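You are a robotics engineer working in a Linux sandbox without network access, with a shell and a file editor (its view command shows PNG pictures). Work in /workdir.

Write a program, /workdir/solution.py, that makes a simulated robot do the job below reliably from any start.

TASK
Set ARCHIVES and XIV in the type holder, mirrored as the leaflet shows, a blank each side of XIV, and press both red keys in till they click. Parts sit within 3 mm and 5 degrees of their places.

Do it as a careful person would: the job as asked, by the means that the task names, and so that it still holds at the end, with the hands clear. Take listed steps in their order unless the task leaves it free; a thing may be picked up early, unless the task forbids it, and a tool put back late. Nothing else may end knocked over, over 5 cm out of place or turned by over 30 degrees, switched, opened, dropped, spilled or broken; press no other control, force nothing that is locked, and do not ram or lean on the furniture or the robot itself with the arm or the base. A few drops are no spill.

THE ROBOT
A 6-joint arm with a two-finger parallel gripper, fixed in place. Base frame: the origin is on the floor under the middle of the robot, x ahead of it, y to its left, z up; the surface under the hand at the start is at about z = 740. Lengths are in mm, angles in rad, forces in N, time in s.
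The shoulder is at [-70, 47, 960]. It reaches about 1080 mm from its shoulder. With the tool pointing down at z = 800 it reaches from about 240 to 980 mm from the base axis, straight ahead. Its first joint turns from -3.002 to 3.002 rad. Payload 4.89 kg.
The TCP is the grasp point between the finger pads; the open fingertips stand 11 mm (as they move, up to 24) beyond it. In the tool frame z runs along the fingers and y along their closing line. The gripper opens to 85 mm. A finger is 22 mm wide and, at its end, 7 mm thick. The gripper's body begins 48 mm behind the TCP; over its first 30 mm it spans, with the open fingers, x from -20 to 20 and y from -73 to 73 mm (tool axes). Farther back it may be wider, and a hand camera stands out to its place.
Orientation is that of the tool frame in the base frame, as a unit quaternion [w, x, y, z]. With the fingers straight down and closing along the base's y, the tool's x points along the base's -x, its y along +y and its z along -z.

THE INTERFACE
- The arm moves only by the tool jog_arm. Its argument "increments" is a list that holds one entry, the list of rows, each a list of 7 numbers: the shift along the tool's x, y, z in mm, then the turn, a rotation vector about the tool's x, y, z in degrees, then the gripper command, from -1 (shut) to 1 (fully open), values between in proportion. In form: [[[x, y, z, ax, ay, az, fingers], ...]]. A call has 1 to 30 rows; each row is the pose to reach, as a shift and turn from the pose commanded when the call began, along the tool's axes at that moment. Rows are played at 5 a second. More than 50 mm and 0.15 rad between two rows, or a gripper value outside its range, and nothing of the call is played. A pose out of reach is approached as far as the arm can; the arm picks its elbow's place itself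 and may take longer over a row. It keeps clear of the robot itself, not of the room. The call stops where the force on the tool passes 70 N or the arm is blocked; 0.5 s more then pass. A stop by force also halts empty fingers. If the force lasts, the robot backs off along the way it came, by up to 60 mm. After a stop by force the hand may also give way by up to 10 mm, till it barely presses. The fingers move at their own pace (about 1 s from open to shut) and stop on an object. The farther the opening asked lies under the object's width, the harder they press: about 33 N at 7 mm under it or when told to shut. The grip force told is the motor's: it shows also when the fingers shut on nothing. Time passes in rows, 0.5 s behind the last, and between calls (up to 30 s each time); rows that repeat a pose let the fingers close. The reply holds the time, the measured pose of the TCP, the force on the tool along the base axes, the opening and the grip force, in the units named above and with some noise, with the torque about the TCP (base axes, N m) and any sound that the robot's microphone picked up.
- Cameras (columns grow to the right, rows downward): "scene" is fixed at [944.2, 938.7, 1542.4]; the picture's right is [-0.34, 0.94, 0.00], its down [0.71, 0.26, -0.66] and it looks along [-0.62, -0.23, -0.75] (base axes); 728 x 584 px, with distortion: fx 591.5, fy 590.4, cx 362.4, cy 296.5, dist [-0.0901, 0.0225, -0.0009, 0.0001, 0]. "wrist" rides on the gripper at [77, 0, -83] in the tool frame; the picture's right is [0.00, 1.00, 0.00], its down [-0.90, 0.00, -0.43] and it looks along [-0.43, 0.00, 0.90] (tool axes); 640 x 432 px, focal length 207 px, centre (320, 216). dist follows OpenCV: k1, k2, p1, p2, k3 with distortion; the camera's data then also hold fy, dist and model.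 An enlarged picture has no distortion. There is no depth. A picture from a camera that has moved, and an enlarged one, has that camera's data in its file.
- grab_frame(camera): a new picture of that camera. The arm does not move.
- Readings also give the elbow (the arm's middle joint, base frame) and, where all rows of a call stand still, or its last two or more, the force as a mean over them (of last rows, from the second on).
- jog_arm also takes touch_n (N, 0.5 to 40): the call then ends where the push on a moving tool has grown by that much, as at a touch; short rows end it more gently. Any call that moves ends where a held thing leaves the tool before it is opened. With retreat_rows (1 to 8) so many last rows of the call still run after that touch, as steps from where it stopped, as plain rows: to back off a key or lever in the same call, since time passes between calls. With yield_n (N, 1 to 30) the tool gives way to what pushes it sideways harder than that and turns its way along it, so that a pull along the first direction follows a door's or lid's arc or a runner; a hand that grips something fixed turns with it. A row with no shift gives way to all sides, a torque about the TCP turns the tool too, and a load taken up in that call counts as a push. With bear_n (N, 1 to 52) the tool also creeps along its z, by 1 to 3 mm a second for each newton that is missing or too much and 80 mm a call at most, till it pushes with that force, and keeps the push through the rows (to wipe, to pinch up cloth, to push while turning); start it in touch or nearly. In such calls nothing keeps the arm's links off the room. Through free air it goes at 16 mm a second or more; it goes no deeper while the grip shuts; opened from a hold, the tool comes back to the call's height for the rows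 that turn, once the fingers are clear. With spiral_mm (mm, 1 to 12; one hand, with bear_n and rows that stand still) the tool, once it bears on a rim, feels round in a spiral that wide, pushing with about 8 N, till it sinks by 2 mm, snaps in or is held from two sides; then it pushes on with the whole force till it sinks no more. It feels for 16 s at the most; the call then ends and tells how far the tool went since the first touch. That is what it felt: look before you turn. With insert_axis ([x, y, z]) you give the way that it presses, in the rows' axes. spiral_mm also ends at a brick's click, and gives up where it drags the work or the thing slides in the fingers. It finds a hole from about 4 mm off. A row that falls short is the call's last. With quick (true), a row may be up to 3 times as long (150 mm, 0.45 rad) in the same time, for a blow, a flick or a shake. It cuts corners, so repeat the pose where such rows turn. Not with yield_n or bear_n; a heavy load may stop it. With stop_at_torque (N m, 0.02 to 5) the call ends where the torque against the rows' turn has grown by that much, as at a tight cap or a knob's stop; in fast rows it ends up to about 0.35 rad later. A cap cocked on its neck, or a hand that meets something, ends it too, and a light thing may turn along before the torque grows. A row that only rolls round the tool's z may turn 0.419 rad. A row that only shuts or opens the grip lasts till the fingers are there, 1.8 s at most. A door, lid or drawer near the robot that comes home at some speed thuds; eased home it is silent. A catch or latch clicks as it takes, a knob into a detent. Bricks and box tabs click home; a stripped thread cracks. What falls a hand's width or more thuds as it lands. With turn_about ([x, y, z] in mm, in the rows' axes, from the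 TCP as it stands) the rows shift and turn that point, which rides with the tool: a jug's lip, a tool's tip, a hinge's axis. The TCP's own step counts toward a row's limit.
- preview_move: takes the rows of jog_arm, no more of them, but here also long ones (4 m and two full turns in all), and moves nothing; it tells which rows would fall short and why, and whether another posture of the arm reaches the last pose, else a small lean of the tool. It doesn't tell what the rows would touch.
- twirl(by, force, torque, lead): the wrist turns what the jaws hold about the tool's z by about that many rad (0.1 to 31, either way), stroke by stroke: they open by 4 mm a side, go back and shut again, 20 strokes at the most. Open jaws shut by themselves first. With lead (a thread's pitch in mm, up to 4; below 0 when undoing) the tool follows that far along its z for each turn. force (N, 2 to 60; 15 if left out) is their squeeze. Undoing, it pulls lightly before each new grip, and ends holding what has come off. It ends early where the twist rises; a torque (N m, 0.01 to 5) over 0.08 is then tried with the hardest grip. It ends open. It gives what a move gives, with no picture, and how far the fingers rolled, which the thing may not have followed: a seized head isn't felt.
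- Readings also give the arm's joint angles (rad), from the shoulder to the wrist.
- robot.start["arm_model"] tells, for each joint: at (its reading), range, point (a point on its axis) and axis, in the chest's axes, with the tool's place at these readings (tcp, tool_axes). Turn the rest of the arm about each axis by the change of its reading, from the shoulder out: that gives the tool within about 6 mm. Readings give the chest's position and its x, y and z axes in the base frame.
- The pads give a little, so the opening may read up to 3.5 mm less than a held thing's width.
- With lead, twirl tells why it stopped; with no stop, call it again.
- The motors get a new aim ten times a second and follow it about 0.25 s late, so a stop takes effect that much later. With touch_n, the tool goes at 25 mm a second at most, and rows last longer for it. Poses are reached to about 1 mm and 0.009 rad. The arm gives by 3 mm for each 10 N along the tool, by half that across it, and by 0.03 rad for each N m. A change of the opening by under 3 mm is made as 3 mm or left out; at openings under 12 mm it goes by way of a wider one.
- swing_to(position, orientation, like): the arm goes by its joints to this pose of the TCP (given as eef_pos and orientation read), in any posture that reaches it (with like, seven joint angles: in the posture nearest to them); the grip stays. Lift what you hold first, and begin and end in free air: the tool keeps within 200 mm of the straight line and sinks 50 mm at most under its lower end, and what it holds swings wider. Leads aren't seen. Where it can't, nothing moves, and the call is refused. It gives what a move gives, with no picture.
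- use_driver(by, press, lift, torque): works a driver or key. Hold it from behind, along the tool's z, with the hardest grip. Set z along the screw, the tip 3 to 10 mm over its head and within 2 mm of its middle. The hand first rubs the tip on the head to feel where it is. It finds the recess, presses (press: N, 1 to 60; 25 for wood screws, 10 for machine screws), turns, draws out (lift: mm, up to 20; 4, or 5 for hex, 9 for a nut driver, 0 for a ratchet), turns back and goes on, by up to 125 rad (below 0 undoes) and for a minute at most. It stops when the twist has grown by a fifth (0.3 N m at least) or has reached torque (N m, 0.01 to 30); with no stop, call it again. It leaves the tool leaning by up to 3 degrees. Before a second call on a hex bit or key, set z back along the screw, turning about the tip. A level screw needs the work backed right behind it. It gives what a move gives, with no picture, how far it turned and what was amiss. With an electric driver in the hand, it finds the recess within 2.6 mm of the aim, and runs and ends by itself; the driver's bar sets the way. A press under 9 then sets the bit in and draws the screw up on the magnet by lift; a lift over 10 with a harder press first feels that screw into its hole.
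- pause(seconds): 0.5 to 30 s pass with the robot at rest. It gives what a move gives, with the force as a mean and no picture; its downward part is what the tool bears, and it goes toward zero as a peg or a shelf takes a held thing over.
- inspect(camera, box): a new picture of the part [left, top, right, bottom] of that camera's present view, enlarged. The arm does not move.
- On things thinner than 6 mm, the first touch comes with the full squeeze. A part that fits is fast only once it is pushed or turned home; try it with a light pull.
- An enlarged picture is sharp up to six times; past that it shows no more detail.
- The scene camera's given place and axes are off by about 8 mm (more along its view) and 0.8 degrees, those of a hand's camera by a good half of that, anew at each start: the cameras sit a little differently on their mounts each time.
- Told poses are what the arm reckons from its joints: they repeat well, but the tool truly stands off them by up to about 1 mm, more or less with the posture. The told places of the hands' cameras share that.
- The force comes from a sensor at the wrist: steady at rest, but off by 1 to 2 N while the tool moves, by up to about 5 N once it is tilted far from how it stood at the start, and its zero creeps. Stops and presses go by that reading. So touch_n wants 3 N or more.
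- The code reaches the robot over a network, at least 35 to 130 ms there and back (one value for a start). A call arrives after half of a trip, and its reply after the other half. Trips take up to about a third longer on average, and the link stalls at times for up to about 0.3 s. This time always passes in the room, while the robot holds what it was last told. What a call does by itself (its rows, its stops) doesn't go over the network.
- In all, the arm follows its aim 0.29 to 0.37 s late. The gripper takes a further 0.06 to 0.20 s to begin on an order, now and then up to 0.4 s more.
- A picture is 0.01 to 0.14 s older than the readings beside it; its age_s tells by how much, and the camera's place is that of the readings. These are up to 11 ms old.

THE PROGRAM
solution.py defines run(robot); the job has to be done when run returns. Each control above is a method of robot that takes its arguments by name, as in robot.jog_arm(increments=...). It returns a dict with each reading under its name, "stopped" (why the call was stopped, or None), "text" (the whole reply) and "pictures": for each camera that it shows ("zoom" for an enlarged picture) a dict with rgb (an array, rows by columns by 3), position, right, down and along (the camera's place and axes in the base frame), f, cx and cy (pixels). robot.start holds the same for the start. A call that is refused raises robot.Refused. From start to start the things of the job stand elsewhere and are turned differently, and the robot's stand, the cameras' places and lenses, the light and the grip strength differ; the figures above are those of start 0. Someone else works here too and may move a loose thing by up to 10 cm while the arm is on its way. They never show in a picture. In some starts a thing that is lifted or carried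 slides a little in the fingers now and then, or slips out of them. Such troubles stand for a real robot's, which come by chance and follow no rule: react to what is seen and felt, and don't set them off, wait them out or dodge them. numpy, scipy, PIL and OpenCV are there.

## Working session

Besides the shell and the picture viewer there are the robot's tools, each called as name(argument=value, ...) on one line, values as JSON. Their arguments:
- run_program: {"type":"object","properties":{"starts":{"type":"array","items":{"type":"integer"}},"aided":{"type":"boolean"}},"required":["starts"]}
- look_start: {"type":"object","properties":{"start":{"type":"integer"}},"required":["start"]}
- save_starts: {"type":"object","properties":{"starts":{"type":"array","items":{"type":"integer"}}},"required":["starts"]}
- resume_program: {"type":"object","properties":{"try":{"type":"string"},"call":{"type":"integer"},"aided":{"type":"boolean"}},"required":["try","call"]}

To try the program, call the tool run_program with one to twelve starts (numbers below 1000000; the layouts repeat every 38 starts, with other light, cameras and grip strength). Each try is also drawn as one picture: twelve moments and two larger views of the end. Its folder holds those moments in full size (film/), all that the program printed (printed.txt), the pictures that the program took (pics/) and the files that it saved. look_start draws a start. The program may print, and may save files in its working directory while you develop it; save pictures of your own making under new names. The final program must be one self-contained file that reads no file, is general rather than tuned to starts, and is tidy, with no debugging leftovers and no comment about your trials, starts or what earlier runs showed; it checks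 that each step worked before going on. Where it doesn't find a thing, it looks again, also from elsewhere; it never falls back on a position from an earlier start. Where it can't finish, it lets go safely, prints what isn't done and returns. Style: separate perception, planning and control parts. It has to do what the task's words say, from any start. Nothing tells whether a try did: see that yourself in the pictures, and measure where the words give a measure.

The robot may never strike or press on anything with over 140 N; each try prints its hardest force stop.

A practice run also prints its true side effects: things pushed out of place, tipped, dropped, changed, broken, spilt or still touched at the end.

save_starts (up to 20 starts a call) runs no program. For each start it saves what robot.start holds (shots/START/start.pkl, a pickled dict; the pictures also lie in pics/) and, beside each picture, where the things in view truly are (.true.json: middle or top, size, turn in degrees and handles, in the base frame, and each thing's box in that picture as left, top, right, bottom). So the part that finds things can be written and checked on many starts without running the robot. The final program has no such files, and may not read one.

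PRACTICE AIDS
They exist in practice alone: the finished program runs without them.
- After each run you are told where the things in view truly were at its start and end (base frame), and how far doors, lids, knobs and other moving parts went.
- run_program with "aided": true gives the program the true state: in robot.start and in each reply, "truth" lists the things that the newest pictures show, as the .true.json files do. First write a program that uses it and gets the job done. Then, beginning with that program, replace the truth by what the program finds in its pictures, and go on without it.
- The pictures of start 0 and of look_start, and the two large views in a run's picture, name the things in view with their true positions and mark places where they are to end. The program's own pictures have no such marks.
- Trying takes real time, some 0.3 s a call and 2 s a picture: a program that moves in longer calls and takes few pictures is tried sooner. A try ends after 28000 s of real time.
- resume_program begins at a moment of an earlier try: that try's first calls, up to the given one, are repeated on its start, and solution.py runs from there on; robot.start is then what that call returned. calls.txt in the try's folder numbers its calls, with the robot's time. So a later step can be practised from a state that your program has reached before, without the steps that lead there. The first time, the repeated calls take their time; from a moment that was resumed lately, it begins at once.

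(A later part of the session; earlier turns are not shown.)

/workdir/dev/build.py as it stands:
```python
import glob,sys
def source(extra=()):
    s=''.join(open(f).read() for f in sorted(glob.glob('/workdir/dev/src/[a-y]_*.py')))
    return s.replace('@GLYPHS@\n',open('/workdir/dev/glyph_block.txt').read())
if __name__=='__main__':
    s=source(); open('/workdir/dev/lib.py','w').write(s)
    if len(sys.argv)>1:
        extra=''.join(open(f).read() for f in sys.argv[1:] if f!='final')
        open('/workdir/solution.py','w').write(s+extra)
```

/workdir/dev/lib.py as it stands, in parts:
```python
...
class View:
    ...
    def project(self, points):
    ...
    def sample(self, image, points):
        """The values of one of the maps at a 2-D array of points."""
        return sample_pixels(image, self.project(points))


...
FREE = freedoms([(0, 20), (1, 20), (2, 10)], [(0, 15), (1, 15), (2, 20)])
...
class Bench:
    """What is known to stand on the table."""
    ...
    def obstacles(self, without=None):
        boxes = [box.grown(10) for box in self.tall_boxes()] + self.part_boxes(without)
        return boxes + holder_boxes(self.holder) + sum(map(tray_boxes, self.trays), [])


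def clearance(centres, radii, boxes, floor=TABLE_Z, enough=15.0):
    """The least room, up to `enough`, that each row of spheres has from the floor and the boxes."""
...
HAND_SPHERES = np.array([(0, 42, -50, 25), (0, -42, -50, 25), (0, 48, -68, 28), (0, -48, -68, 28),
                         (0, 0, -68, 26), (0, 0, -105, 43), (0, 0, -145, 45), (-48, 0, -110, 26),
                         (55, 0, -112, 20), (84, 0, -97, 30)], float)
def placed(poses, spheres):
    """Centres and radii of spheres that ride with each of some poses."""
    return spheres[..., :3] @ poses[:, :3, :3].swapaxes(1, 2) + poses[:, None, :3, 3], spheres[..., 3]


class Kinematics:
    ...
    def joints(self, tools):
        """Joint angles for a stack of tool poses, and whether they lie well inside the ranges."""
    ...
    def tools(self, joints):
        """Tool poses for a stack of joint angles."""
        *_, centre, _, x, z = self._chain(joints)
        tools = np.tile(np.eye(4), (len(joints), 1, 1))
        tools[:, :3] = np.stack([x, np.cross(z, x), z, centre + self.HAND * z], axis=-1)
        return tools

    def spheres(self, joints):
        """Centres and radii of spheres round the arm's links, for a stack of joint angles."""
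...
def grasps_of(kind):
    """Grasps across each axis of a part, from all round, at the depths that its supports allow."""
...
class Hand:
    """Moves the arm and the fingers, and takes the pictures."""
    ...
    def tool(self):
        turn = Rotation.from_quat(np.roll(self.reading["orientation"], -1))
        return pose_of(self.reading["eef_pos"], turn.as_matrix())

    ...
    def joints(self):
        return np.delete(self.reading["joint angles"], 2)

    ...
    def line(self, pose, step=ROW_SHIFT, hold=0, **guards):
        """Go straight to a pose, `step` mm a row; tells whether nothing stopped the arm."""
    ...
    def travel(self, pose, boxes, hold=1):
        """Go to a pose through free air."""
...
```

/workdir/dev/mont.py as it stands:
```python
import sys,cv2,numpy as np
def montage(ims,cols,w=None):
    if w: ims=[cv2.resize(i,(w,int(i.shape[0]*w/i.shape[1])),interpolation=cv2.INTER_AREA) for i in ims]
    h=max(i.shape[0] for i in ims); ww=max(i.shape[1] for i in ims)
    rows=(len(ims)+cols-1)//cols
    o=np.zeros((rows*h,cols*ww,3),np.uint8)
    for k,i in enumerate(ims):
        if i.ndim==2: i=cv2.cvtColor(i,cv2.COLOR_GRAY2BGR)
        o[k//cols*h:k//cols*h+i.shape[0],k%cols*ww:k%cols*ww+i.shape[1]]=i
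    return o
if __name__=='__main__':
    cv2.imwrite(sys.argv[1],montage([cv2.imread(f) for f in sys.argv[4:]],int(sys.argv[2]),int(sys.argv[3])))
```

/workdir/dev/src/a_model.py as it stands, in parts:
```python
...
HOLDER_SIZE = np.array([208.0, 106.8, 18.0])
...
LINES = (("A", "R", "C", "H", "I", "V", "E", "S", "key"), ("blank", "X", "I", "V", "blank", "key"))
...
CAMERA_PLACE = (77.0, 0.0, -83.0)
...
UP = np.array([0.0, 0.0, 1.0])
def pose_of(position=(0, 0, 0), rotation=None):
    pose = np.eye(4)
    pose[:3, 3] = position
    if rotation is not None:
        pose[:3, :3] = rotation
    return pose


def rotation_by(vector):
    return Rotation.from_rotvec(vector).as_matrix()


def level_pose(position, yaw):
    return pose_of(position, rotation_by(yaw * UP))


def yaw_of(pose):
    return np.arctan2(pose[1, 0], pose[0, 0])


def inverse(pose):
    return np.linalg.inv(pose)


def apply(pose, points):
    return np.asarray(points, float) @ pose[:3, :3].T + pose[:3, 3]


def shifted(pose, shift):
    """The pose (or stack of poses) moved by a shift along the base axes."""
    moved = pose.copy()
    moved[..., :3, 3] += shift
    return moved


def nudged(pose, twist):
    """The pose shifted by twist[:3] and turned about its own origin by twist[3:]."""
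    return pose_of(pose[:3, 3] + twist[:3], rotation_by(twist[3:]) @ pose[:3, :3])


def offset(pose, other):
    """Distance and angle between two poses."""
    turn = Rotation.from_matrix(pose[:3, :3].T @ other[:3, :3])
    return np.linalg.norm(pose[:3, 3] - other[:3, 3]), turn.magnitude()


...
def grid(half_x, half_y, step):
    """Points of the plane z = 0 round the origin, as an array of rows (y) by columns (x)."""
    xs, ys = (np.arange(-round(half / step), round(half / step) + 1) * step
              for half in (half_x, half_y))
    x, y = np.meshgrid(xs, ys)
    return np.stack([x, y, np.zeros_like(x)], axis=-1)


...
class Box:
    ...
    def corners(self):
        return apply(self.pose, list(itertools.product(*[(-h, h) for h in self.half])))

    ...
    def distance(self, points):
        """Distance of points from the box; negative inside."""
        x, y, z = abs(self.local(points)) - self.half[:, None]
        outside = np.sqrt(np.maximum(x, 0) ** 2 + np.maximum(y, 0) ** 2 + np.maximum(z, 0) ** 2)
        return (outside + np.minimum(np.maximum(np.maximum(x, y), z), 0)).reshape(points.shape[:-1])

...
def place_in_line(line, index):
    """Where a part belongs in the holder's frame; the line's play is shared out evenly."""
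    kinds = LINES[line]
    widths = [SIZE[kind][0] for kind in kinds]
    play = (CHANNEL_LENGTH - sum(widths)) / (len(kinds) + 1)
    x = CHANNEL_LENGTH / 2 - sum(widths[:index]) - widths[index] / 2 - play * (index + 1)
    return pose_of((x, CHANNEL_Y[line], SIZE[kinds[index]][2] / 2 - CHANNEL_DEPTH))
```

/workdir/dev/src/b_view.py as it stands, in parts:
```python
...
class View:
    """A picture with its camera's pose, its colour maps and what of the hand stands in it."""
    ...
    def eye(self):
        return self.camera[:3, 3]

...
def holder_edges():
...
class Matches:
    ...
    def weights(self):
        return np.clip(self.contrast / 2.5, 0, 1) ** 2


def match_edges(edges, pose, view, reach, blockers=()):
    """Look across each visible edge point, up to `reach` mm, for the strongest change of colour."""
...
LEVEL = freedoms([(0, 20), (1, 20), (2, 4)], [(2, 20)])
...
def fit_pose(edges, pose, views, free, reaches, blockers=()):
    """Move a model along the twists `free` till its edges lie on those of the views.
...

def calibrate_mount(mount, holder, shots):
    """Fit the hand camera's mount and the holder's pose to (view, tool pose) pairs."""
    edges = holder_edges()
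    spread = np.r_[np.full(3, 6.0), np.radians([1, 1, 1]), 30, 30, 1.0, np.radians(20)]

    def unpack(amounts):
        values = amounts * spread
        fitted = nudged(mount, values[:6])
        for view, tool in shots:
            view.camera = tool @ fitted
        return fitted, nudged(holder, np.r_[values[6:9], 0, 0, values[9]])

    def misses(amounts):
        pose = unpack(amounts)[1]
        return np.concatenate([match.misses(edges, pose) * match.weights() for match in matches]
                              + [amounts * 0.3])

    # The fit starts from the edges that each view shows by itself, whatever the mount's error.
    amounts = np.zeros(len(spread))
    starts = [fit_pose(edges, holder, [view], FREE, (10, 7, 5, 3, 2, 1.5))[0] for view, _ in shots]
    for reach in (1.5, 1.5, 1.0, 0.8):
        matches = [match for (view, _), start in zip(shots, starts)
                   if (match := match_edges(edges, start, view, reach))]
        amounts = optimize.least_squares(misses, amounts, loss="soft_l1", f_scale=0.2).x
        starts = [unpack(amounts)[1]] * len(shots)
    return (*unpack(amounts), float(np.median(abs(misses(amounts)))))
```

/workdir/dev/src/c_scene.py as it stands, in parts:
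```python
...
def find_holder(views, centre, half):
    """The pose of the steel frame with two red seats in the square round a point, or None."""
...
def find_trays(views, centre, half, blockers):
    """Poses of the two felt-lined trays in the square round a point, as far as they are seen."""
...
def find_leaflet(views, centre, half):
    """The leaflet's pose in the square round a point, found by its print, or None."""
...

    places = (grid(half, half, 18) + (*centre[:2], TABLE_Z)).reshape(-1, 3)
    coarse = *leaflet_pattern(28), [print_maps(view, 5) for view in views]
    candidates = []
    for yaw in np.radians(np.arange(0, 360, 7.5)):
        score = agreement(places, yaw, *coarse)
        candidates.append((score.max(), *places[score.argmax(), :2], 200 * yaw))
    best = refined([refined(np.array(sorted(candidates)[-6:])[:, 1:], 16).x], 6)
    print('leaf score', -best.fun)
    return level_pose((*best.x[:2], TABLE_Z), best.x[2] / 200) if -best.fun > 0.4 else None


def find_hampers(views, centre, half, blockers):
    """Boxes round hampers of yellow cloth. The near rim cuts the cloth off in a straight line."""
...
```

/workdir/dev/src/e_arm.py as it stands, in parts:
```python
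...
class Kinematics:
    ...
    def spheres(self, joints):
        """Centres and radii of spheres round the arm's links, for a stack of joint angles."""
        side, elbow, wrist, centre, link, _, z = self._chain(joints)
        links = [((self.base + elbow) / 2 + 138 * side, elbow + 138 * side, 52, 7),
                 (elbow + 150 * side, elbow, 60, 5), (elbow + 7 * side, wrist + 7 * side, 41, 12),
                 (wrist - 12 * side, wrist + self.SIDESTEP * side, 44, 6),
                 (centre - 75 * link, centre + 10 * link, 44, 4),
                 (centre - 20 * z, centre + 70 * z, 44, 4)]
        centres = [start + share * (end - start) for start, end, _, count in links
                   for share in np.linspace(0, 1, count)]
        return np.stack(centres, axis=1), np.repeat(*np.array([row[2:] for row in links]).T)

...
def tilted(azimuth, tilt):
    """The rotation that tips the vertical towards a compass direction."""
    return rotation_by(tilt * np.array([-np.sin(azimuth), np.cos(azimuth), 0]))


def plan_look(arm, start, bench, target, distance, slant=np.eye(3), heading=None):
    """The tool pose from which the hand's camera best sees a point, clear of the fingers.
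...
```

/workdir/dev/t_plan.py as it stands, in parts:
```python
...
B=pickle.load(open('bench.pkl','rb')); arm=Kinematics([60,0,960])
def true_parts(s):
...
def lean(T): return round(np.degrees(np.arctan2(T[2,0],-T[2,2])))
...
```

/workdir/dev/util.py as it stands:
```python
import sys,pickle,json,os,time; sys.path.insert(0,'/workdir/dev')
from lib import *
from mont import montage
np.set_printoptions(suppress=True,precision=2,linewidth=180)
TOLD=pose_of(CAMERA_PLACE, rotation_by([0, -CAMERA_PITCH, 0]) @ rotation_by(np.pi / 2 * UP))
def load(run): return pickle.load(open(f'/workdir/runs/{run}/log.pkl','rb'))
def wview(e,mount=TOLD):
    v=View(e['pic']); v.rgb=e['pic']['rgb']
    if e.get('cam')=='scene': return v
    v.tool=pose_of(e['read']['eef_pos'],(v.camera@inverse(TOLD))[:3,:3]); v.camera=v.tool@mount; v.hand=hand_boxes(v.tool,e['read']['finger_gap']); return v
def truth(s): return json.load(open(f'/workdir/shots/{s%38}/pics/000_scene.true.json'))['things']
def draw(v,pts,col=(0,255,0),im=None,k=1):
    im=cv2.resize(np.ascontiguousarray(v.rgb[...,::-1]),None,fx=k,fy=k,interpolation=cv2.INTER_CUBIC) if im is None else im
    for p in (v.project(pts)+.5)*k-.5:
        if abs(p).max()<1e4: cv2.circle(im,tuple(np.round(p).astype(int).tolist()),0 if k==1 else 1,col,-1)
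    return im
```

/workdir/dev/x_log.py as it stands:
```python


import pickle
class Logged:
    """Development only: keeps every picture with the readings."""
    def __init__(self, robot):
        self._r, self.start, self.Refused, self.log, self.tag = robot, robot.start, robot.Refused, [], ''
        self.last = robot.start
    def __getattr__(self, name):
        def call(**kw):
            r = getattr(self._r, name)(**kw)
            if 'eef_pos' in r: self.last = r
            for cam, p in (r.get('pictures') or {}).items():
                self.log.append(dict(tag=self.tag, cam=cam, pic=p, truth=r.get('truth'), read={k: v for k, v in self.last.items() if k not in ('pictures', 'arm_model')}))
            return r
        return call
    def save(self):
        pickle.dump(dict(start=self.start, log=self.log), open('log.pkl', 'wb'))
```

```bash
cd /workdir/dev; cat > t_why.py <<'EOF'
from t_plan import *
def why(s,pose,kind,bench,part=None):
    g=grasps_of(kind); tools=pose@g.tools; boxes=bench.obstacles(part); seen=set()
    print(s,kind,pose[:3,3].round(),'r',np.hypot(*(pose[:2,3]-[60,0])).round(),'yaw rel',round(np.degrees(yaw_of(pose)-np.arctan2(pose[1,3],pose[0,3]-60))))
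    for i in np.argsort(g.costs):
        T=tools[i]; key=tuple(T[:3,:3].round(2).ravel())
        if key in seen or abs(T[2,1])>.3 or not -36<lean(T)<56: continue
        seen.add(key); q,ok=arm.joints(T[None])
        if q[0,2]<0.01: continue
        c,r=arm.spheres(q); d=np.array([b.distance(c[0])-r for b in boxes]); k=np.unravel_index(d.argmin(),d.shape)
        print('  w%.0f lean %d'%(g.widths[i],lean(T)),q[0],ok[0],'arm %.0f box %d sph %d'%(d.min(),*k),'hand %.0f'%clearance(*placed(T[None],HAND_SPHERES),boxes)[0])
for s,what in ((4,'A'),(4,'I'),(22,2),(22,7)):
    H,P=true_parts(s); _,Lf,Tr,Hm=B[s]; bench=Bench(H,Lf,Tr,[Box(*b) for b in Hm],P)
    if isinstance(what,str): q=[p for p in P if p.kind==what][0]; why(s,q.pose,what,bench,q)
    else: why(s,H@place_in_line(0,what),LINES[0][what],bench)
EOF
python3 t_why.py
```

```text
4 A [680. 689. 756.] r 927.0 yaw rel -216
  w25 lean -10 [0.72 1.25 0.58 1.98 1.66 0.5 ] True arm -30 box 2 sph 19 hand 15
  w25 lean 10 [ 0.72  1.25  0.58  1.98  1.66 -2.64] True arm -30 box 2 sph 19 hand 14
  w23 lean -10 [ 0.65  1.28  0.49  1.84  1.41 -1.13] True arm -21 box 2 sph 19 hand -5
  w23 lean 10 [0.65 1.28 0.49 1.84 1.41 2.02] True arm -21 box 2 sph 19 hand -5
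  w25 lean -20 [0.74 1.17 0.81 2.28 1.75 0.51] True arm -36 box 2 sph 19 hand 15
  w25 lean 20 [ 0.74  1.17  0.81  2.28  1.75 -2.64] True arm -36 box 2 sph 19 hand 15
  w23 lean -20 [ 0.6   1.2   0.69  2.03  1.25 -1.16] True arm 0 box 2 sph 19 hand -8
  w23 lean 20 [0.6  1.2  0.69 2.03 1.25 1.99] True arm 0 box 2 sph 19 hand -8
  w23 lean 55 [0.46 1.22 0.99 2.55 0.65 1.99] True arm 24 box 0 sph 37 hand -15
  w25 lean 55 [ 0.83  1.23  1.09  3.19  2.07 -2.75] True arm -53 box 2 sph 25 hand -1
  w23 lean 45 [0.49 1.18 0.96 2.41 0.82 1.96] True arm 26 box 2 sph 29 hand -14
  w25 lean 35 [ 0.78  1.14  1.02  2.69  1.89 -2.66] True arm -51 box 2 sph 19 hand 15
  w25 lean -35 [0.78 1.14 1.02 2.69 1.89 0.49] True arm -51 box 2 sph 19 hand 7
  w23 lean -35 [ 0.53  1.16  0.88  2.26  1.   -1.18] True arm 25 box 2 sph 29 hand -12
  w23 lean 35 [0.53 1.16 0.88 2.26 1.   1.96] True arm 25 box 2 sph 29 hand -12
  w25 lean 45 [ 0.81  1.17  1.09  2.94  1.98 -2.69] True arm -52 box 2 sph 20 hand 15
4 I [724. 790. 752.] r 1032.0 yaw rel -52
  w12 lean 55 [0.57 1.5  0.47 2.65 0.83 2.44] True arm -11 box 2 sph 7 hand -45
  w12 lean -35 [ 0.62  1.58  0.05  2.04  1.1  -0.81] False arm -7 box 2 sph 7 hand -43
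  w12 lean 35 [0.62 1.58 0.05 2.04 1.1  2.33] False arm -7 box 2 sph 7 hand -43
  w12 lean 45 [0.59 1.47 0.41 2.41 0.96 2.37] True arm -21 box 2 sph 7 hand -46
22 C [859. 417. 760.] r 901.0 yaw rel -128
  w20 lean 0 [ 0.33  1.27  0.49  1.75  1.57 -2.64] True arm 6 box 2 sph 15 hand 15
  w20 lean 0 [0.33 1.27 0.49 1.75 1.57 0.51] True arm 6 box 2 sph 15 hand 15
  w20 lean 10 [ 0.36  1.15  0.77  2.07  1.66 -2.62] True arm 28 box 2 sph 16 hand 15
  w20 lean -10 [0.36 1.15 0.77 2.07 1.66 0.53] True arm 28 box 2 sph 16 hand 15
  w20 lean -20 [0.38 1.09 0.96 2.35 1.75 0.53] True arm 28 box 2 sph 16 hand 15
  w20 lean 20 [ 0.38  1.09  0.96  2.35  1.75 -2.61] True arm 28 box 2 sph 16 hand 15
  w20 lean 55 [ 0.48  1.19  1.19  3.23  2.09 -2.73] True arm -22 box 2 sph 15 hand 15
  w20 lean -35 [0.43 1.08 1.13 2.74 1.9  0.51] True arm 13 box 2 sph 17 hand 15
  w20 lean 35 [ 0.43  1.08  1.13  2.74  1.9  -2.63] True arm 13 box 2 sph 17 hand 15
  w20 lean 45 [ 0.45  1.12  1.19  2.99  2.   -2.67] True arm -6 box 2 sph 16 hand 15
  w25 lean 0 [ 0.33  1.27  0.49  1.75  1.57 -1.06] True arm 6 box 2 sph 15 hand 15
  w25 lean 0 [0.33 1.27 0.49 1.75 1.57 2.08] True arm 6 box 2 sph 15 hand 15
  w25 lean -10 [ 0.29  1.17  0.71  1.96  1.41 -1.1 ] True arm 20 box 2 sph 16 hand 15
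  w25 lean 10 [0.29 1.17 0.71 1.96 1.41 2.04] True arm 20 box 2 sph 16 hand 15
  w25 lean -20 [ 0.24  1.11  0.87  2.13  1.25 -1.13] True arm 13 box 2 sph 17 hand 15
  w25 lean 20 [0.24 1.11 0.87 2.13 1.25 2.01] True arm 13 box 2 sph 17 hand 15
  w25 lean -35 [ 0.17  1.09  1.04  2.36  1.   -1.16] True arm -20 box 2 sph 18 hand 15
  w25 lean 35 [0.17 1.09 1.04 2.36 1.   1.98] True arm -20 box 2 sph 18 hand 15
  w25 lean 45 [0.13 1.1  1.11 2.5  0.83 1.99] True arm -48 box 2 sph 19 hand 15
  w25 lean 55 [0.09 1.15 1.14 2.65 0.66 2.01] True arm -55 box 2 sph 25 hand 15
22 S [876. 514. 760.] r 964.0 yaw rel -132
  w16 lean 20 [ 0.48  1.32  0.47  2.08  1.78 -2.52] True arm -15 box 2 sph 9 hand 15
  w16 lean -20 [0.48 1.32 0.47 2.08 1.78 0.62] True arm -15 box 2 sph 9 hand 15
  w16 lean 55 [ 0.57  1.34  0.83  2.98  2.16 -2.65] True arm -28 box 2 sph 13 hand 15
  w16 lean -35 [0.52 1.25 0.75 2.5  1.95 0.6 ] True arm 1 box 2 sph 14 hand 15
  w16 lean 35 [ 0.52  1.25  0.75  2.5   1.95 -2.54] True arm 1 box 2 sph 14 hand 15
  w16 lean 45 [ 0.55  1.28  0.83  2.74  2.06 -2.58] True arm -9 box 2 sph 14 hand 15
  w25 lean 20 [0.34 1.33 0.42 1.94 1.27 2.11] True arm -23 box 2 sph 8 hand 15
  w25 lean -20 [ 0.34  1.33  0.42  1.94  1.27 -1.03] True arm -23 box 2 sph 8 hand 15
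  w25 lean -35 [ 0.28  1.24  0.72  2.26  1.03 -1.03] True arm -14 box 2 sph 16 hand 15
  w25 lean 35 [0.28 1.24 0.72 2.26 1.03 2.11] True arm -14 box 2 sph 16 hand 15
  w25 lean 45 [0.24 1.24 0.83 2.45 0.87 2.13] True arm -35 box 2 sph 16 hand 15
  w25 lean 55 [0.21 1.29 0.87 2.64 0.71 2.18] True arm -51 box 2 sph 16 hand 15
```

```bash
cd /workdir/runs; grep -n -i -B1 -A9 "blocked" */printed.txt | cut -c1-260 | head -60; cat 009_start0/printed.txt | cut -c1-220 | tail -25
```

```text
005_start0/printed.txt-48-K (array([272.5, -46.2,  51. ]), array([  -0.68,    1.06, -116.23])) None [0.846, 0.798, 0.0, 1.124, 1.916, 1.553, 1.304]
005_start0/printed.txt:49:K2 (array([0., 0., 0.]), array([0., 0., 0.])) stopped in row 4: the arm was blocked (upper arm on something outside); the commanded pose is now the measured one [0.885, 1.312, 0.0, 0.12, 1.428, 1.553, 1.34]
005_start0/printed.txt-50-Traceback (most recent call last):
005_start0/printed.txt-51-  File "<frozen runpy>", line 203, in _run_module_as_main
005_start0/printed.txt-52-  File "<frozen runpy>", line 88, in _run_code
005_start0/printed.txt-54-    got = runpy.run_path("solution.py")["run"](Robot())
005_start0/printed.txt-55-  File "solution.py", line 33, in run
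005_start0/printed.txt-56-    a.go(p,R); print(n,a.err(),a.last['stopped'],a.last['joint angles']); a.look(P,10,n)
005_start0/printed.txt-57-                                                                          ~~~~~~^^^^^^^^
005_start0/printed.txt-58-  File "/workdir/dev/base.py", line 37, in look
press [385.8, 682.0, 800.7] F [-4.4, -7.3, 32.5] None [] []
press [385.8, 682.0, 800.7] F [-5.2, -8.6, 36.4] None [] []
press [385.8, 681.9, 800.7] F [-5.8, -9.1, 40.3] None [] []
press [385.8, 681.9, 800.6] F [-6.7, -10.4, 44.5] None [] []
press [385.8, 681.9, 800.6] F [-7.2, -10.9, 48.6] None [] []
press [385.9, 681.9, 800.6] F [-7.4, -15.1, 52.6] None [] []
press [386.0, 681.8, 800.6] F [-7.9, -16.3, 56.5] None [] []
```

```bash
cd /workdir; python3 - <<'EOF'
s=open('dev/src/b_view.py').read()
a=s.index('def calibrate_mount')
s=s[:a]+'''def calibrate_mount(mount, holder, views):
    """Fit the hand camera's mount and the holder's pose to views from all round.

    Gives both, and the median miss of the holder's edges; the views get the new mount.
    """
    edges = holder_edges()
    spread = np.r_[np.full(3, 6.0), np.radians([1, 1, 1]), 30, 30, 1.0, np.radians(20)]

    def unpack(amounts):
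        values = amounts * spread
        fitted = nudged(mount, values[:6])
        for view in views:
            view.camera = view.tool @ fitted
        return fitted, nudged(holder, np.r_[values[6:9], 0, 0, values[9]])

    def misses(amounts):
        pose = unpack(amounts)[1]
        return np.concatenate([match.misses(edges, pose) * match.weights() for match in matches]
                              + [amounts * 0.3])

    # The fit starts from the edges that each view shows by itself, whatever the mount's error.
    amounts = np.zeros(len(spread))
    starts = [fit_pose(edges, holder, [view], LEVEL, (10, 7, 5, 3, 2))[0] for view in views]
    for reach in (2.5, 2.0, 1.5, 1.0, 0.8):
        matches = [match for view, start in zip(views, starts)
                   if (match := match_edges(edges, start, view, reach))]
        amounts = optimize.least_squares(misses, amounts, loss="soft_l1", f_scale=0.2).x
        starts = [unpack(amounts)[1]] * len(views)
    return (*unpack(amounts), float(np.median(abs(misses(amounts)))))
'''
open('dev/src/b_view.py','w').write(s)
s=open('dev/src/c_scene.py').read()
s=s.replace("    print('leaf score', -best.fun)\n","")
open('dev/src/c_scene.py','w').write(s)
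s=open('dev/src/e_arm.py').read()
a=s.index("        links = [((self.base"); b=s.index("        centres = [start")
s=s[:a]+'''        links = [((self.base + elbow) / 2 + 138 * side, elbow + 138 * side, 50, 10),
                 (elbow + 147 * side, elbow + 27 * side, 56, 6),
                 (elbow + 7 * side, wrist + 7 * side, 39, 20),
                 (wrist - 13 * side, wrist + 127 * side, 41, 8),
                 (centre - 110 * link, centre + 10 * link, 41, 7),
                 (centre - 20 * z, centre + 80 * z, 41, 5)]
'''+s[b:]
open('dev/src/e_arm.py','w').write(s)
EOF
cat > dev/x_data.py <<'EOF'

def overview(robot, hand):
    v = View(robot.start['pictures']['scene'])
    c = v.eye + v.camera[:3, 2] * (740 - v.eye[2]) / v.camera[2, 2]
    H = find_holder([v], c, 600)
    hand.line(shifted(hand.tool, max(1110 - hand.tool[2, 3], 0) * UP))
    d = (H[:3, 3] - hand.arm.base) * (1, 1, 0); r = np.linalg.norm(d)
    p = hand.arm.base * (1, 1, 0) + d / r * min(r - 60, 750) + 1110 * UP
    q = hand.arm.joints(pose_of(p, rotation_by([np.pi, 0, 0]))[None])[0][0]
    V = []; robot.tag = 'over'
    for roll in (0.1, 1.4, 2.6):
        q[5] = roll
        hand.travel(hand.arm.tools(q[None])[0], [])
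        V.append(hand.view())
    bench = Bench(find_holder(V, H[:3, 3], 300))
    bench.leaflet = find_leaflet(V, H[:3, 3], 450)
    bench.clutter = find_hampers(V, H[:3, 3], 760, [])
    robot.tag = 'cal'; C = []
    for k, roll in enumerate((2.3, 1.15, 0, -1.15, -2.3)):
        pose = plan_look(hand.arm, hand.joints, bench, bench.holder[:3, 3], (165, 230)[k % 2], heading=q[0] + np.pi - roll)
        hand.travel(pose, bench.obstacles(), hold=2)
        C.append(hand.view(Box(bench.holder, HOLDER_SIZE / 2 + 15).corners()))
    hand.mount, bench.holder, miss = calibrate_mount(hand.mount, bench.holder, C)
    print('mount', (hand.mount[:3, 3] - CAMERA_PLACE).round(2), np.degrees(offset(hand.mount, hand.told_mount)[1]).round(2), 'holder', bench.holder[:3, 3].round(2), np.degrees(yaw_of(bench.holder)).round(2), miss)
    for v in V: v.camera = v.tool @ hand.mount
    bench.leaflet = find_leaflet(V, bench.leaflet[:3, 3], 20)
    bench.clutter = find_hampers(V, H[:3, 3], 760, [])
    bench.trays = find_trays(V, H[:3, 3], 520, bench.obstacles())
    return bench

def run(robot):
    T = robot.start['truth']; T = T['things'] if isinstance(T, dict) else T
    robot = Logged(robot)
    hand = Hand(robot)
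    try:
        bench = overview(robot, hand)
        robot.start['bench'] = (hand.mount, bench.holder, bench.leaflet, bench.trays, [(b.pose, b.half) for b in bench.clutter])
        for tray in bench.trays:
            robot.tag = 'tray'
            c = tray[:3, 3] + 20 * UP
            hand.travel(plan_look(hand.arm, hand.joints, bench, c, 260), bench.obstacles())
            frame = level_pose(c, yaw_of(hand.tool))
            for x, y in itertools.product((-80, 80), (-90, 90)):
                hand.view(apply(frame, grid(105, 115, 105).reshape(-1, 3) + (x, y, 0)))
        for t in T:
            if 'key' in t['name'] or 'blank' in t['name'] or t['tilt'] > 10:
                robot.tag = t
                c = np.array(t['centre'])
                az = np.arctan2(-c[1], 60 - c[0])
                for a in (-1.0, 1.0):
                    try:
                        hand.travel(plan_look(hand.arm, hand.joints, bench, c, 165, tilted(az + a, 0.55)), bench.obstacles())
                        hand.view(Box(pose_of(c), np.full(3, 30.0)).corners())
                    except Trouble as e: print(t['name'], e)
    finally:
        robot.save()
EOF
python3 dev/build.py dev/x_log.py dev/x_data.py
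```

```text
(no output)
```

run_program(starts=[4,12,18,1], aided=true)

```text
start 4: the program ran to its end; ended at 67 s after 43 calls; force stops 0; side effects: none; picture: runs/011_start4/film.png
truly, at the start (base frame, mm): type holder middle [343.0, 801.0, 749.0], turned 4.0 degrees; letter a type middle [680.0, 689.0, 757.0], turned -168.0 degrees; letter r type middle [594.0, 784.0, 757.0], turned -168.0 degrees; letter c type middle [617.0, 676.0, 757.0], turned -168.0 degrees; letter h type middle [643.0, 744.0, 757.0], turned -75.0 degrees; letter i type middle [724.0, 790.0, 752.0], turned -2.0 degrees; letter v type middle [10.0, 736.0, 757.0], turned 4.0 degrees; letter e type middle [528.0, 653.0, 757.0], turned 162.0 degrees; letter s type middle [511.0, 754.0, 757.0], turned 119.0 degrees; blank spacer middle [135.0, 785.0, 755.0], turned 180.0 degrees; letter x type middle [4.0, 675.0, 757.0], turned 180.0 degrees; letter i type middle [542.0, 716.0, 757.0], turned -168.0 degrees; letter v type middle [105.0, 683.0, 757.0], turned 165.0 degrees; blank spacer middle [35.0, 785.0, 755.0], turned 180.0 degrees; red locking key middle [137.0, 731.0, 753.0], turned 161.0 degrees; red locking key middle [173.0, 734.0, 753.0], turned -21.0 degrees
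truly, at the end (base frame, mm): type holder middle [343.0, 801.0, 749.0], turned 4.0 degrees; letter a type middle [680.0, 689.0, 757.0], turned -168.0 degrees; letter r type middle [594.0, 784.0, 757.0], turned -168.0 degrees; letter c type middle [617.0, 676.0, 757.0], turned -168.0 degrees; letter h type middle [643.0, 744.0, 757.0], turned -75.0 degrees; letter i type middle [724.0, 790.0, 752.0], turned -2.0 degrees; letter v type middle [10.0, 736.0, 757.0], turned 4.0 degrees; letter e type middle [528.0, 653.0, 757.0], turned 162.0 degrees; letter s type middle [511.0, 754.0, 757.0], turned 119.0 degrees; blank spacer middle [135.0, 785.0, 755.0], turned 180.0 degrees; letter x type middle [4.0, 675.0, 757.0], turned 180.0 degrees; letter i type middle [542.0, 716.0, 757.0], turned -168.0 degrees; letter v type middle [105.0, 683.0, 757.0], turned 165.0 degrees; blank spacer middle [35.0, 785.0, 755.0], turned 180.0 degrees; red locking key middle [80.0, 754.0, 753.0], turned 162.0 degrees; red locking key middle [173.0, 734.0, 753.0], turned -21.0 degrees
mount [ 3.29  2.38 -5.73] 1.72 holder [342.62 800.32 760.46] 6.34 0.3535839419066558

start 12: the program ran to its end; ended at 65 s after 43 calls; force stops 0; side effects: none; picture: runs/011_start12/film.png
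truly, at the start (base frame, mm): type holder middle [761.0, 341.0, 749.0], turned -23.0 degrees; letter a type middle [880.0, 4.0, 757.0], turned 135.0 degrees; letter r type middle [853.0, 107.0, 757.0], turned 170.0 degrees; letter c type middle [834.0, 49.0, 757.0], turned 135.0 degrees; letter h type middle [919.0, 42.0, 757.0], turned 135.0 degrees; letter i type middle [901.0, 72.0, 757.0], turned 136.0 degrees; letter v type middle [564.0, 379.0, 757.0], turned -39.0 degrees; letter e type middle [788.0, 95.0, 757.0], turned 135.0 degrees; letter s type middle [866.0, 173.0, 757.0], turned 135.0 degrees; blank spacer middle [580.0, 460.0, 755.0], turned 135.0 degrees; letter x type middle [401.0, 485.0, 757.0], turned -152.0 degrees; letter i type middle [934.0, 121.0, 757.0], turned -158.0 degrees; letter v type middle [448.0, 436.0, 757.0], turned 135.0 degrees; blank spacer middle [509.0, 530.0, 755.0], turned 135.0 degrees; red locking key middle [500.0, 457.0, 753.0], turned 22.0 degrees; red locking key middle [457.0, 512.0, 753.0], turned 46.0 degrees
truly, at the end (base frame, mm): type holder middle [761.0, 341.0, 749.0], turned -23.0 degrees; letter a type middle [880.0, 4.0, 757.0], turned 135.0 degrees; letter r type middle [853.0, 107.0, 757.0], turned 170.0 degrees; letter c type middle [834.0, 49.0, 757.0], turned 135.0 degrees; letter h type middle [919.0, 42.0, 757.0], turned 135.0 degrees; letter i type middle [901.0, 72.0, 757.0], turned 136.0 degrees; letter v type middle [564.0, 379.0, 757.0], turned -39.0 degrees; letter e type middle [788.0, 95.0, 757.0], turned 135.0 degrees; letter s type middle [866.0, 173.0, 757.0], turned 135.0 degrees; blank spacer middle [580.0, 460.0, 755.0], turned 135.0 degrees; letter x type middle [401.0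, 485.0, 757.0], turned -152.0 degrees; letter i type middle [934.0, 121.0, 757.0], turned -158.0 degrees; letter v type middle [448.0, 436.0, 757.0], turned 135.0 degrees; blank spacer middle [509.0, 530.0, 755.0], turned 135.0 degrees; red locking key middle [500.0, 457.0, 753.0], turned 22.0 degrees; red locking key middle [457.0, 512.0, 753.0], turned 46.0 degrees
mount [ 0.76 -0.77 -0.09] 4.12 holder [761.   339.69 758.28] -19.33 0.35017416607242163

start 18: the program ran to its end; ended at 71 s after 47 calls; force stops 0; side effects: none; picture: runs/011_start18/film.png
truly, at the start (base frame, mm): type holder middle [297.0, 774.0, 749.0], turned -106.0 degrees; letter a type middle [646.0, 578.0, 757.0], turned -110.0 degrees; letter r type middle [539.0, 676.0, 757.0], turned 49.0 degrees; letter c type middle [555.0, 575.0, 757.0], turned 180.0 degrees; letter h type middle [620.0, 630.0, 757.0], turned 180.0 degrees; letter i type middle [414.0, 659.0, 746.0], turned -7.0 degrees; letter v type middle [34.0, 562.0, 757.0], turned 137.0 degrees; letter e type middle [601.0, 588.0, 757.0], turned 0.0 degrees; letter s type middle [490.0, 685.0, 757.0], turned 180.0 degrees; blank spacer middle [97.0, 695.0, 755.0], turned -148.0 degrees; letter x type middle [-43.0, 645.0, 757.0], turned -18.0 degrees; letter i type middle [479.0, 590.0, 757.0], turned -22.0 degrees; letter v type middle [7.0, 610.0, 757.0], turned -141.0 degrees; blank spacer middle [22.0, 692.0, 755.0], turned 132.0 degrees; red locking key middle [70.0, 630.0, 759.0], turned 180.0 degrees; red locking key middle [119.0, 614.0, 753.0], turned -79.0 degrees
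truly, at the end (base frame, mm): type holder middle [297.0, 774.0, 749.0], turned -106.0 degrees; letter a type middle [646.0, 578.0, 757.0], turned -110.0 degrees; letter r type middle [539.0, 676.0, 757.0], turned 49.0 degrees; letter c type middle [555.0, 575.0, 757.0], turned 180.0 degrees; letter h type middle [620.0, 630.0, 757.0], turned 180.0 degrees; letter i type middle [414.0, 659.0, 746.0], turned -7.0 degrees; letter v type middle [34.0, 562.0, 757.0], turned 137.0 degrees; letter e type middle [601.0, 588.0, 757.0], turned 0.0 degrees; letter s type middle [490.0, 685.0, 757.0], turned 180.0 degrees; blank spacer middle [97.0, 695.0, 755.0], turned -148.0 degrees; letter x type middle [-43.0, 645.0, 757.0], turned -18.0 degrees; letter i type middle [479.0, 590.0, 757.0], turned -22.0 degrees; letter v type middle [7.0, 610.0, 757.0], turned -141.0 degrees; blank spacer middle [22.0, 692.0, 755.0], turned 132.0 degrees; red locking key middle [70.0, 630.0, 759.0], turned 180.0 degrees; red locking key middle [119.0, 614.0, 753.0], turned -79.0 degrees
mount [-0.26  3.51  2.49] 0.67 holder [296.44 773.89 757.84] -107.08 0.1344059362092484

start 1: the program ran to its end; ended at 65 s after 43 calls; force stops 0; side effects: none; picture: runs/011_start1/film.png
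truly, at the start (base frame, mm): type holder middle [343.0, 775.0, 749.0], turned -67.0 degrees; letter a type middle [647.0, 580.0, 757.0], turned -19.0 degrees; letter r type middle [546.0, 631.0, 757.0], turned -65.0 degrees; letter c type middle [605.0, 575.0, 757.0], turned 180.0 degrees; letter h type middle [670.0, 630.0, 757.0], turned 180.0 degrees; letter i type middle [618.0, 694.0, 757.0], turned 39.0 degrees; letter v type middle [64.0, 633.0, 757.0], turned 56.0 degrees; letter e type middle [634.0, 624.0, 757.0], turned -1.0 degrees; letter s type middle [591.0, 622.0, 757.0], turned -138.0 degrees; blank spacer middle [135.0, 685.0, 755.0], turned 180.0 degrees; letter x type middle [4.0, 575.0, 757.0], turned 180.0 degrees; letter i type middle [521.0, 568.0, 757.0], turned -125.0 degrees; letter v type middle [58.0, 575.0, 757.0], turned 180.0 degrees; blank spacer middle [4.0, 671.0, 755.0], turned 114.0 degrees; red locking key middle [130.0, 626.0, 753.0], turned 119.0 degrees; red locking key middle [62.0, 674.0, 753.0], turned 117.0 degrees
truly, at the end (base frame, mm): type holder middle [343.0, 775.0, 749.0], turned -67.0 degrees; letter a type middle [647.0, 580.0, 757.0], turned -19.0 degrees; letter r type middle [546.0, 631.0, 757.0], turned -65.0 degrees; letter c type middle [605.0, 575.0, 757.0], turned 180.0 degrees; letter h type middle [670.0, 630.0, 757.0], turned 180.0 degrees; letter i type middle [618.0, 694.0, 757.0], turned 39.0 degrees; letter v type middle [64.0, 633.0, 757.0], turned 56.0 degrees; letter e type middle [634.0, 624.0, 757.0], turned -1.0 degrees; letter s type middle [591.0, 622.0, 757.0], turned -138.0 degrees; blank spacer middle [135.0, 685.0, 755.0], turned 180.0 degrees; letter x type middle [4.0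, 575.0, 757.0], turned 180.0 degrees; letter i type middle [521.0, 568.0, 757.0], turned -125.0 degrees; letter v type middle [58.0, 575.0, 757.0], turned 180.0 degrees; blank spacer middle [4.0, 671.0, 755.0], turned 114.0 degrees; red locking key middle [130.0, 626.0, 753.0], turned 119.0 degrees; red locking key middle [62.0, 674.0, 753.0], turned 117.0 degrees
mount [-3.94 -1.1   0.46] 0.58 holder [343.95 774.78 759.61] -67.55 0.13981098957716379
```

```bash
cd /workdir/dev; cat > t_cal.py <<'EOF'
from util import *
ims=[]
for s in (4,12,18,1):
    D=load(f'011_start{s}'); V=[wview(e) for e in D['log'] if e['tag']=='over']; C=[wview(e) for e in D['log'] if e['tag']=='cal']
    H=find_holder(V,V[0].tool[:3,3],300)
    for v in C:
        P,sc=fit_pose(holder_edges(),H,[v],LEVEL,(10,7,5,3,2))
        print(s,P[:3,3],np.degrees(yaw_of(P)).round(2),round(sc,2),'tool z',v.tool[:3,2])
        if s in (4,12) and len(ims)<(3 if s==4 else 6): ims.append(draw(v,apply(P,holder_edges().points)))
cv2.imwrite('m.png',montage(ims,3,640))
EOF
python3 t_cal.py
```

```text
4 [341.55 797.45 754.27] 4.66 0.75 tool z [-0.07  0.12 -0.99]
4 [344.14 797.8  754.99] 4.62 0.75 tool z [-0.14 -0.   -0.99]
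4 [346.38 801.56 754.4 ] 4.57 0.7 tool z [ 0.06  0.   -1.  ]
4 [342.16 802.95 754.24] 4.74 0.74 tool z [ 0.12 -0.06 -0.99]
4 [341.22 802.67 754.72] 4.66 0.85 tool z [ 0.14  0.   -0.99]
12 [760.13 339.74 757.51] -23.51 0.89 tool z [ 0.07  0.11 -0.99]
12 [760.25 338.86 757.68] -23.4 0.94 tool z [-0.07  0.12 -0.99]
12 [761.24 339.33 758.42] -23.36 0.76 tool z [-0.14  0.   -0.99]
12 [762.39 339.43 758.45] -23.39 0.75 tool z [-0.08 -0.12 -0.99]
12 [761.3  340.3  758.82] -23.45 0.83 tool z [ 0.13 -0.07 -0.99]
18 [293.41 770.98 760.34] -106.44 0.97 tool z [-0.07  0.12 -0.99]
18 [297.54 769.89 760.16] -106.49 1.0 tool z [-0.14 -0.   -0.99]
18 [299.2  771.24 760.43] -106.49 0.99 tool z [-0.12 -0.07 -0.99]
18 [299.31 777.06 760.64] -106.49 1.0 tool z [ 0.07 -0.12 -0.99]
18 [295.47 777.61 760.31] -106.46 1.0 tool z [ 0.14 -0.   -0.99]
1 [343.71 778.9  760.71] -67.07 0.98 tool z [-0.07  0.13 -0.99]
1 [340.11 777.05 760.77] -67.03 1.0 tool z [-0.14 -0.   -0.99]
1 [340.37 772.5  759.87] -67.02 1.0 tool z [ 0.05  0.   -1.  ]
1 [344.02 770.61 760.74] -67.0 0.99 tool z [ 0.07 -0.12 -0.99]
1 [347.88 772.72 760.47] -67.0 0.96 tool z [ 0.14 -0.   -0.99]
```

View /workdir/dev/m.png

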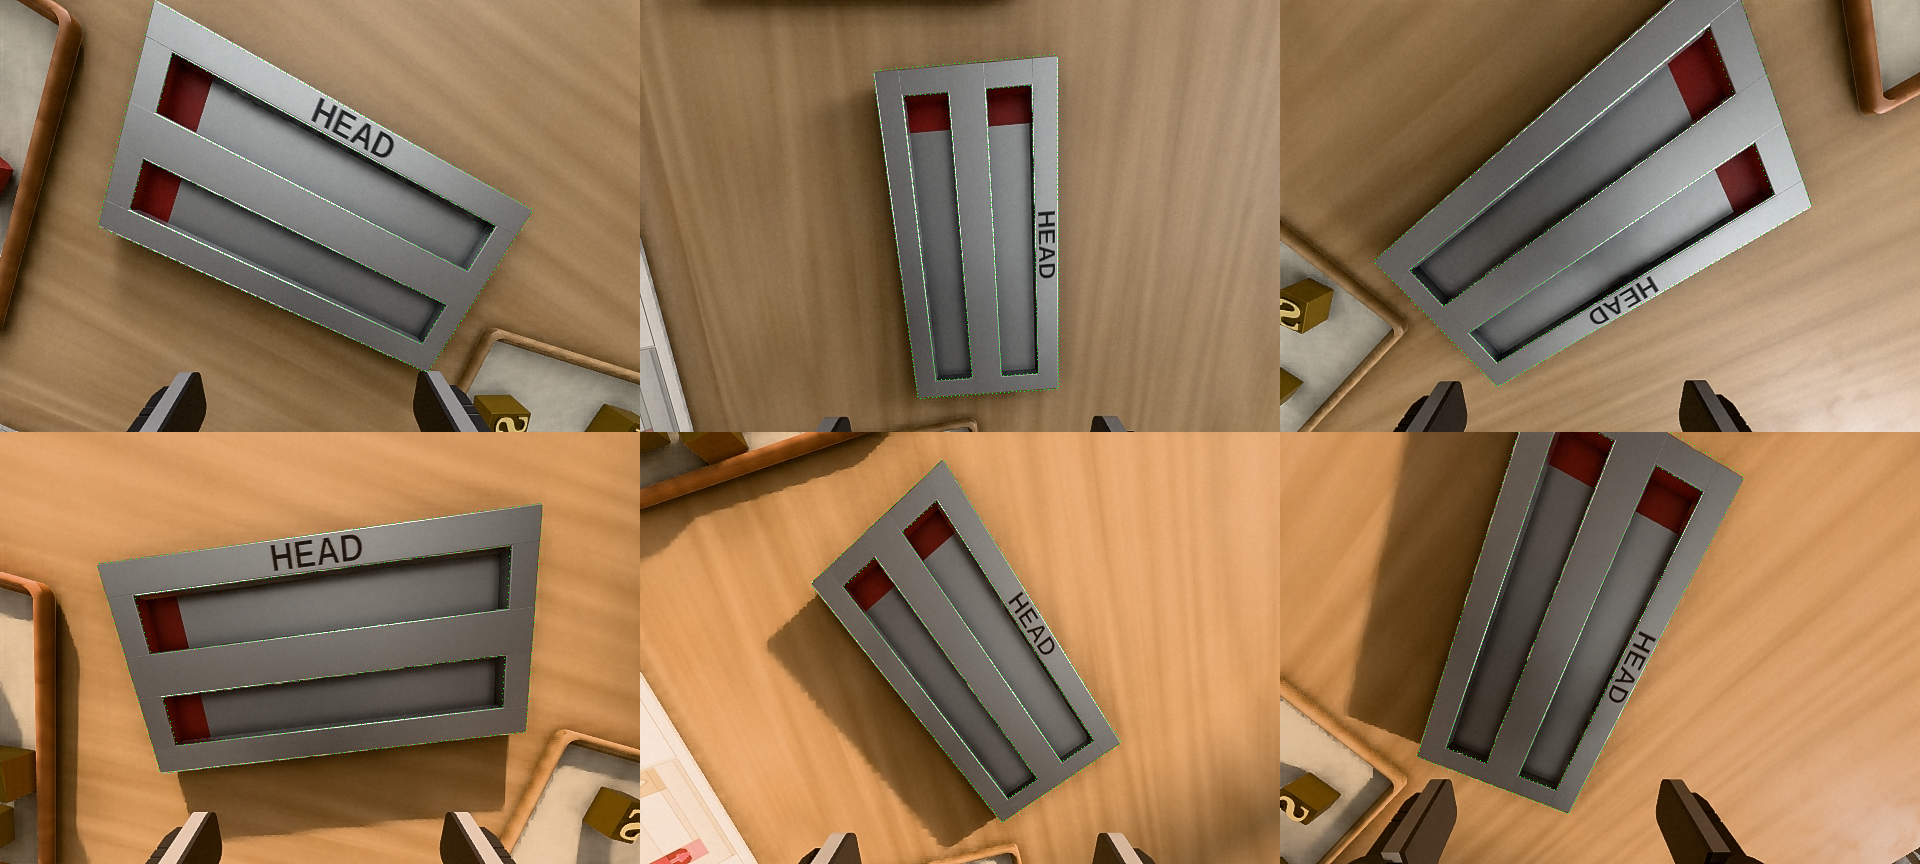

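```bash
cd /workdir/dev; cat > t_cal2.py <<'EOF'
from util import *
E=holder_edges(); P=E.points
def seg(p,a):
    return ('y=%.1f'%p[1]) if abs(a[0])>.5 else ('x=%.1f'%p[0])
names=np.array([seg(p,a) for p,a in zip(P,E.along)])
U=sorted(set(names),key=lambda n:(n[0],float(n[2:]))); print(U)
ims=[]
for s in (4,12,18,1):
    D=load(f'011_start{s}'); V=[wview(e) for e in D['log'] if e['tag']=='over']; C=[wview(e) for e in D['log'] if e['tag']=='cal']
    H=find_holder(V,V[0].tool[:3,3],300)
    for k,v in enumerate(C):
        Q,sc=fit_pose(E,H,[v],LEVEL,(10,7,5,3,2)); Q,sc=fit_pose(E,Q,[v],FREE,(2,1.5,1))
        m=match_edges(E,Q,v,1.5); d=m.misses(E,Q)
        # sign: found edge position along +x/+y of holder
        ax=np.where(abs(E.along[m.index,0:1])>.5,[0,1,0],[1,0,0])@Q[:3,:3].T
        W=apply(Q,P[m.index]); g=((v.project(W+ax)-v.project(W))*m.normals).sum(1)
        d=-d*m.scale/g
        print(s,round(sc,2),'eye',apply(inverse(Q),v.eye).round(),np.array([np.median(d[names[m.index]==u]) for u in U]))
        if k in (0,2):
            G=apply(Q,(grid(8,22,0.1)+(0,24.5,0)).swapaxes(0,1)); im=v.sample(np.ascontiguousarray(v.rgb[...,::-1]),G)
            for y in (-13.3,13.3): im[::6,int(220+y*10)]=(0,255,0)
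            ims.append(im)
cv2.imwrite('m.png',montage(ims,4))
EOF
python3 t_cal2.py 2>&1 | grep -v -i warn
```

```text
  return _methods._mean(a, axis=axis, dtype=dtype,
  ret = ret.dtype.type(ret / rcount)
[np.str_('x=-103.8'), np.str_('x=-90.1'), np.str_('x=90.1'), np.str_('x=103.8'), np.str_('y=-53.2'), np.str_('y=-38.2'), np.str_('y=-10.8'), np.str_('y=10.8'), np.str_('y=38.2'), np.str_('y=53.2')]
4 0.73 eye [ -1.   1. 169.] [ 0.7  -0.    0.02 -0.5  -0.05 -0.29  0.06  0.83 -0.13  0.22]
4 0.71 eye [ -4.   3. 233.] [ 1.06  0.31 -0.06 -0.6  -0.06  1.01  0.    0.89 -0.18  0.09]
4 0.72 eye [-27. -22. 166.] [ 0.23 -0.9  -0.19 -0.24 -0.12  0.71  0.    0.76 -0.24  0.23]
4 0.74 eye [  1.  -1. 233.] [ 0.64 -0.02  0.11 -0.62  0.   -0.25  0.07  0.97 -0.08  0.56]
4 0.79 eye [  1.  -4. 169.] [ 0.43 -0.17 -0.08   nan -0.   -0.24  0.04  0.72 -0.23  0.27]
12 0.63 eye [  1.  -1. 166.] [ 0.01 -0.62  0.65  0.02 -0.77  0.15 -0.76  0.08 -0.47 -0.01]
12 0.8 eye [  4.  -2. 230.] [ 0.06 -0.38  0.61 -0.06 -0.76  0.39 -0.9   0.32 -0.43  0.04]
12 0.7 eye [  0.   1. 165.] [ 1.04  0.15  0.22 -0.25 -0.1   0.8  -0.17  0.78 -0.13  0.12]
12 0.68 eye [  0.  -3. 229.] [ 0.04 -0.68  0.36 -0.18 -0.53  0.13 -0.67  0.21 -0.46  0.07]
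12 0.76 eye [  0.  -4. 164.] [ 0.28 -0.3  -0.01   nan -0.1   0.5  -0.75  0.12 -0.46  0.01]
18 0.99 eye [  2.   4. 163.] [-0.01 -0.04 -0.2   0.09  0.05 -0.24  0.23 -0.14 -0.11  0.07]
18 1.0 eye [  2.   2. 227.] [-0.02 -0.13  0.03  0.02  0.07 -0.14  0.21 -0.2  -0.05  0.02]
18 1.0 eye [  1.  -0. 163.] [-0.   -0.01  0.07 -0.06  0.09 -0.12  0.19 -0.11 -0.17  0.14]
18 1.0 eye [  7.   1. 228.] [-0.03 -0.01 -0.03  0.02  0.04 -0.01  0.16 -0.16 -0.04  0.03]
18 1.0 eye [  7.   3. 162.] [ 0.01 -0.07 -0.07  0.05  0.08 -0.13  0.23 -0.15  0.02 -0.01]
1 0.98 eye [  2.  -4. 162.] [  nan  0.03 -0.4   0.04 -0.07  0.07  0.11 -0.19 -0.03  0.02]
1 1.0 eye [  0.  -0. 227.] [-0.09  0.29 -0.17  0.25  0.02  0.03  0.1  -0.22 -0.07 -0.02]
1 1.0 eye [  8. -26. 160.] [-0.06  0.04 -0.01 -0.    0.07  0.01  0.01 -0.07 -0.19  0.03]
1 1.0 eye [ -4.  -3. 228.] [-0.15  0.38  0.01  0.03  0.06  0.1  -0.09 -0.14 -0.11  0.06]
1 0.99 eye [ -3.  -6. 163.] [-0.08  0.22 -0.02  0.07  0.04  0.06 -0.01 -0.12 -0.04 -0.01]
```

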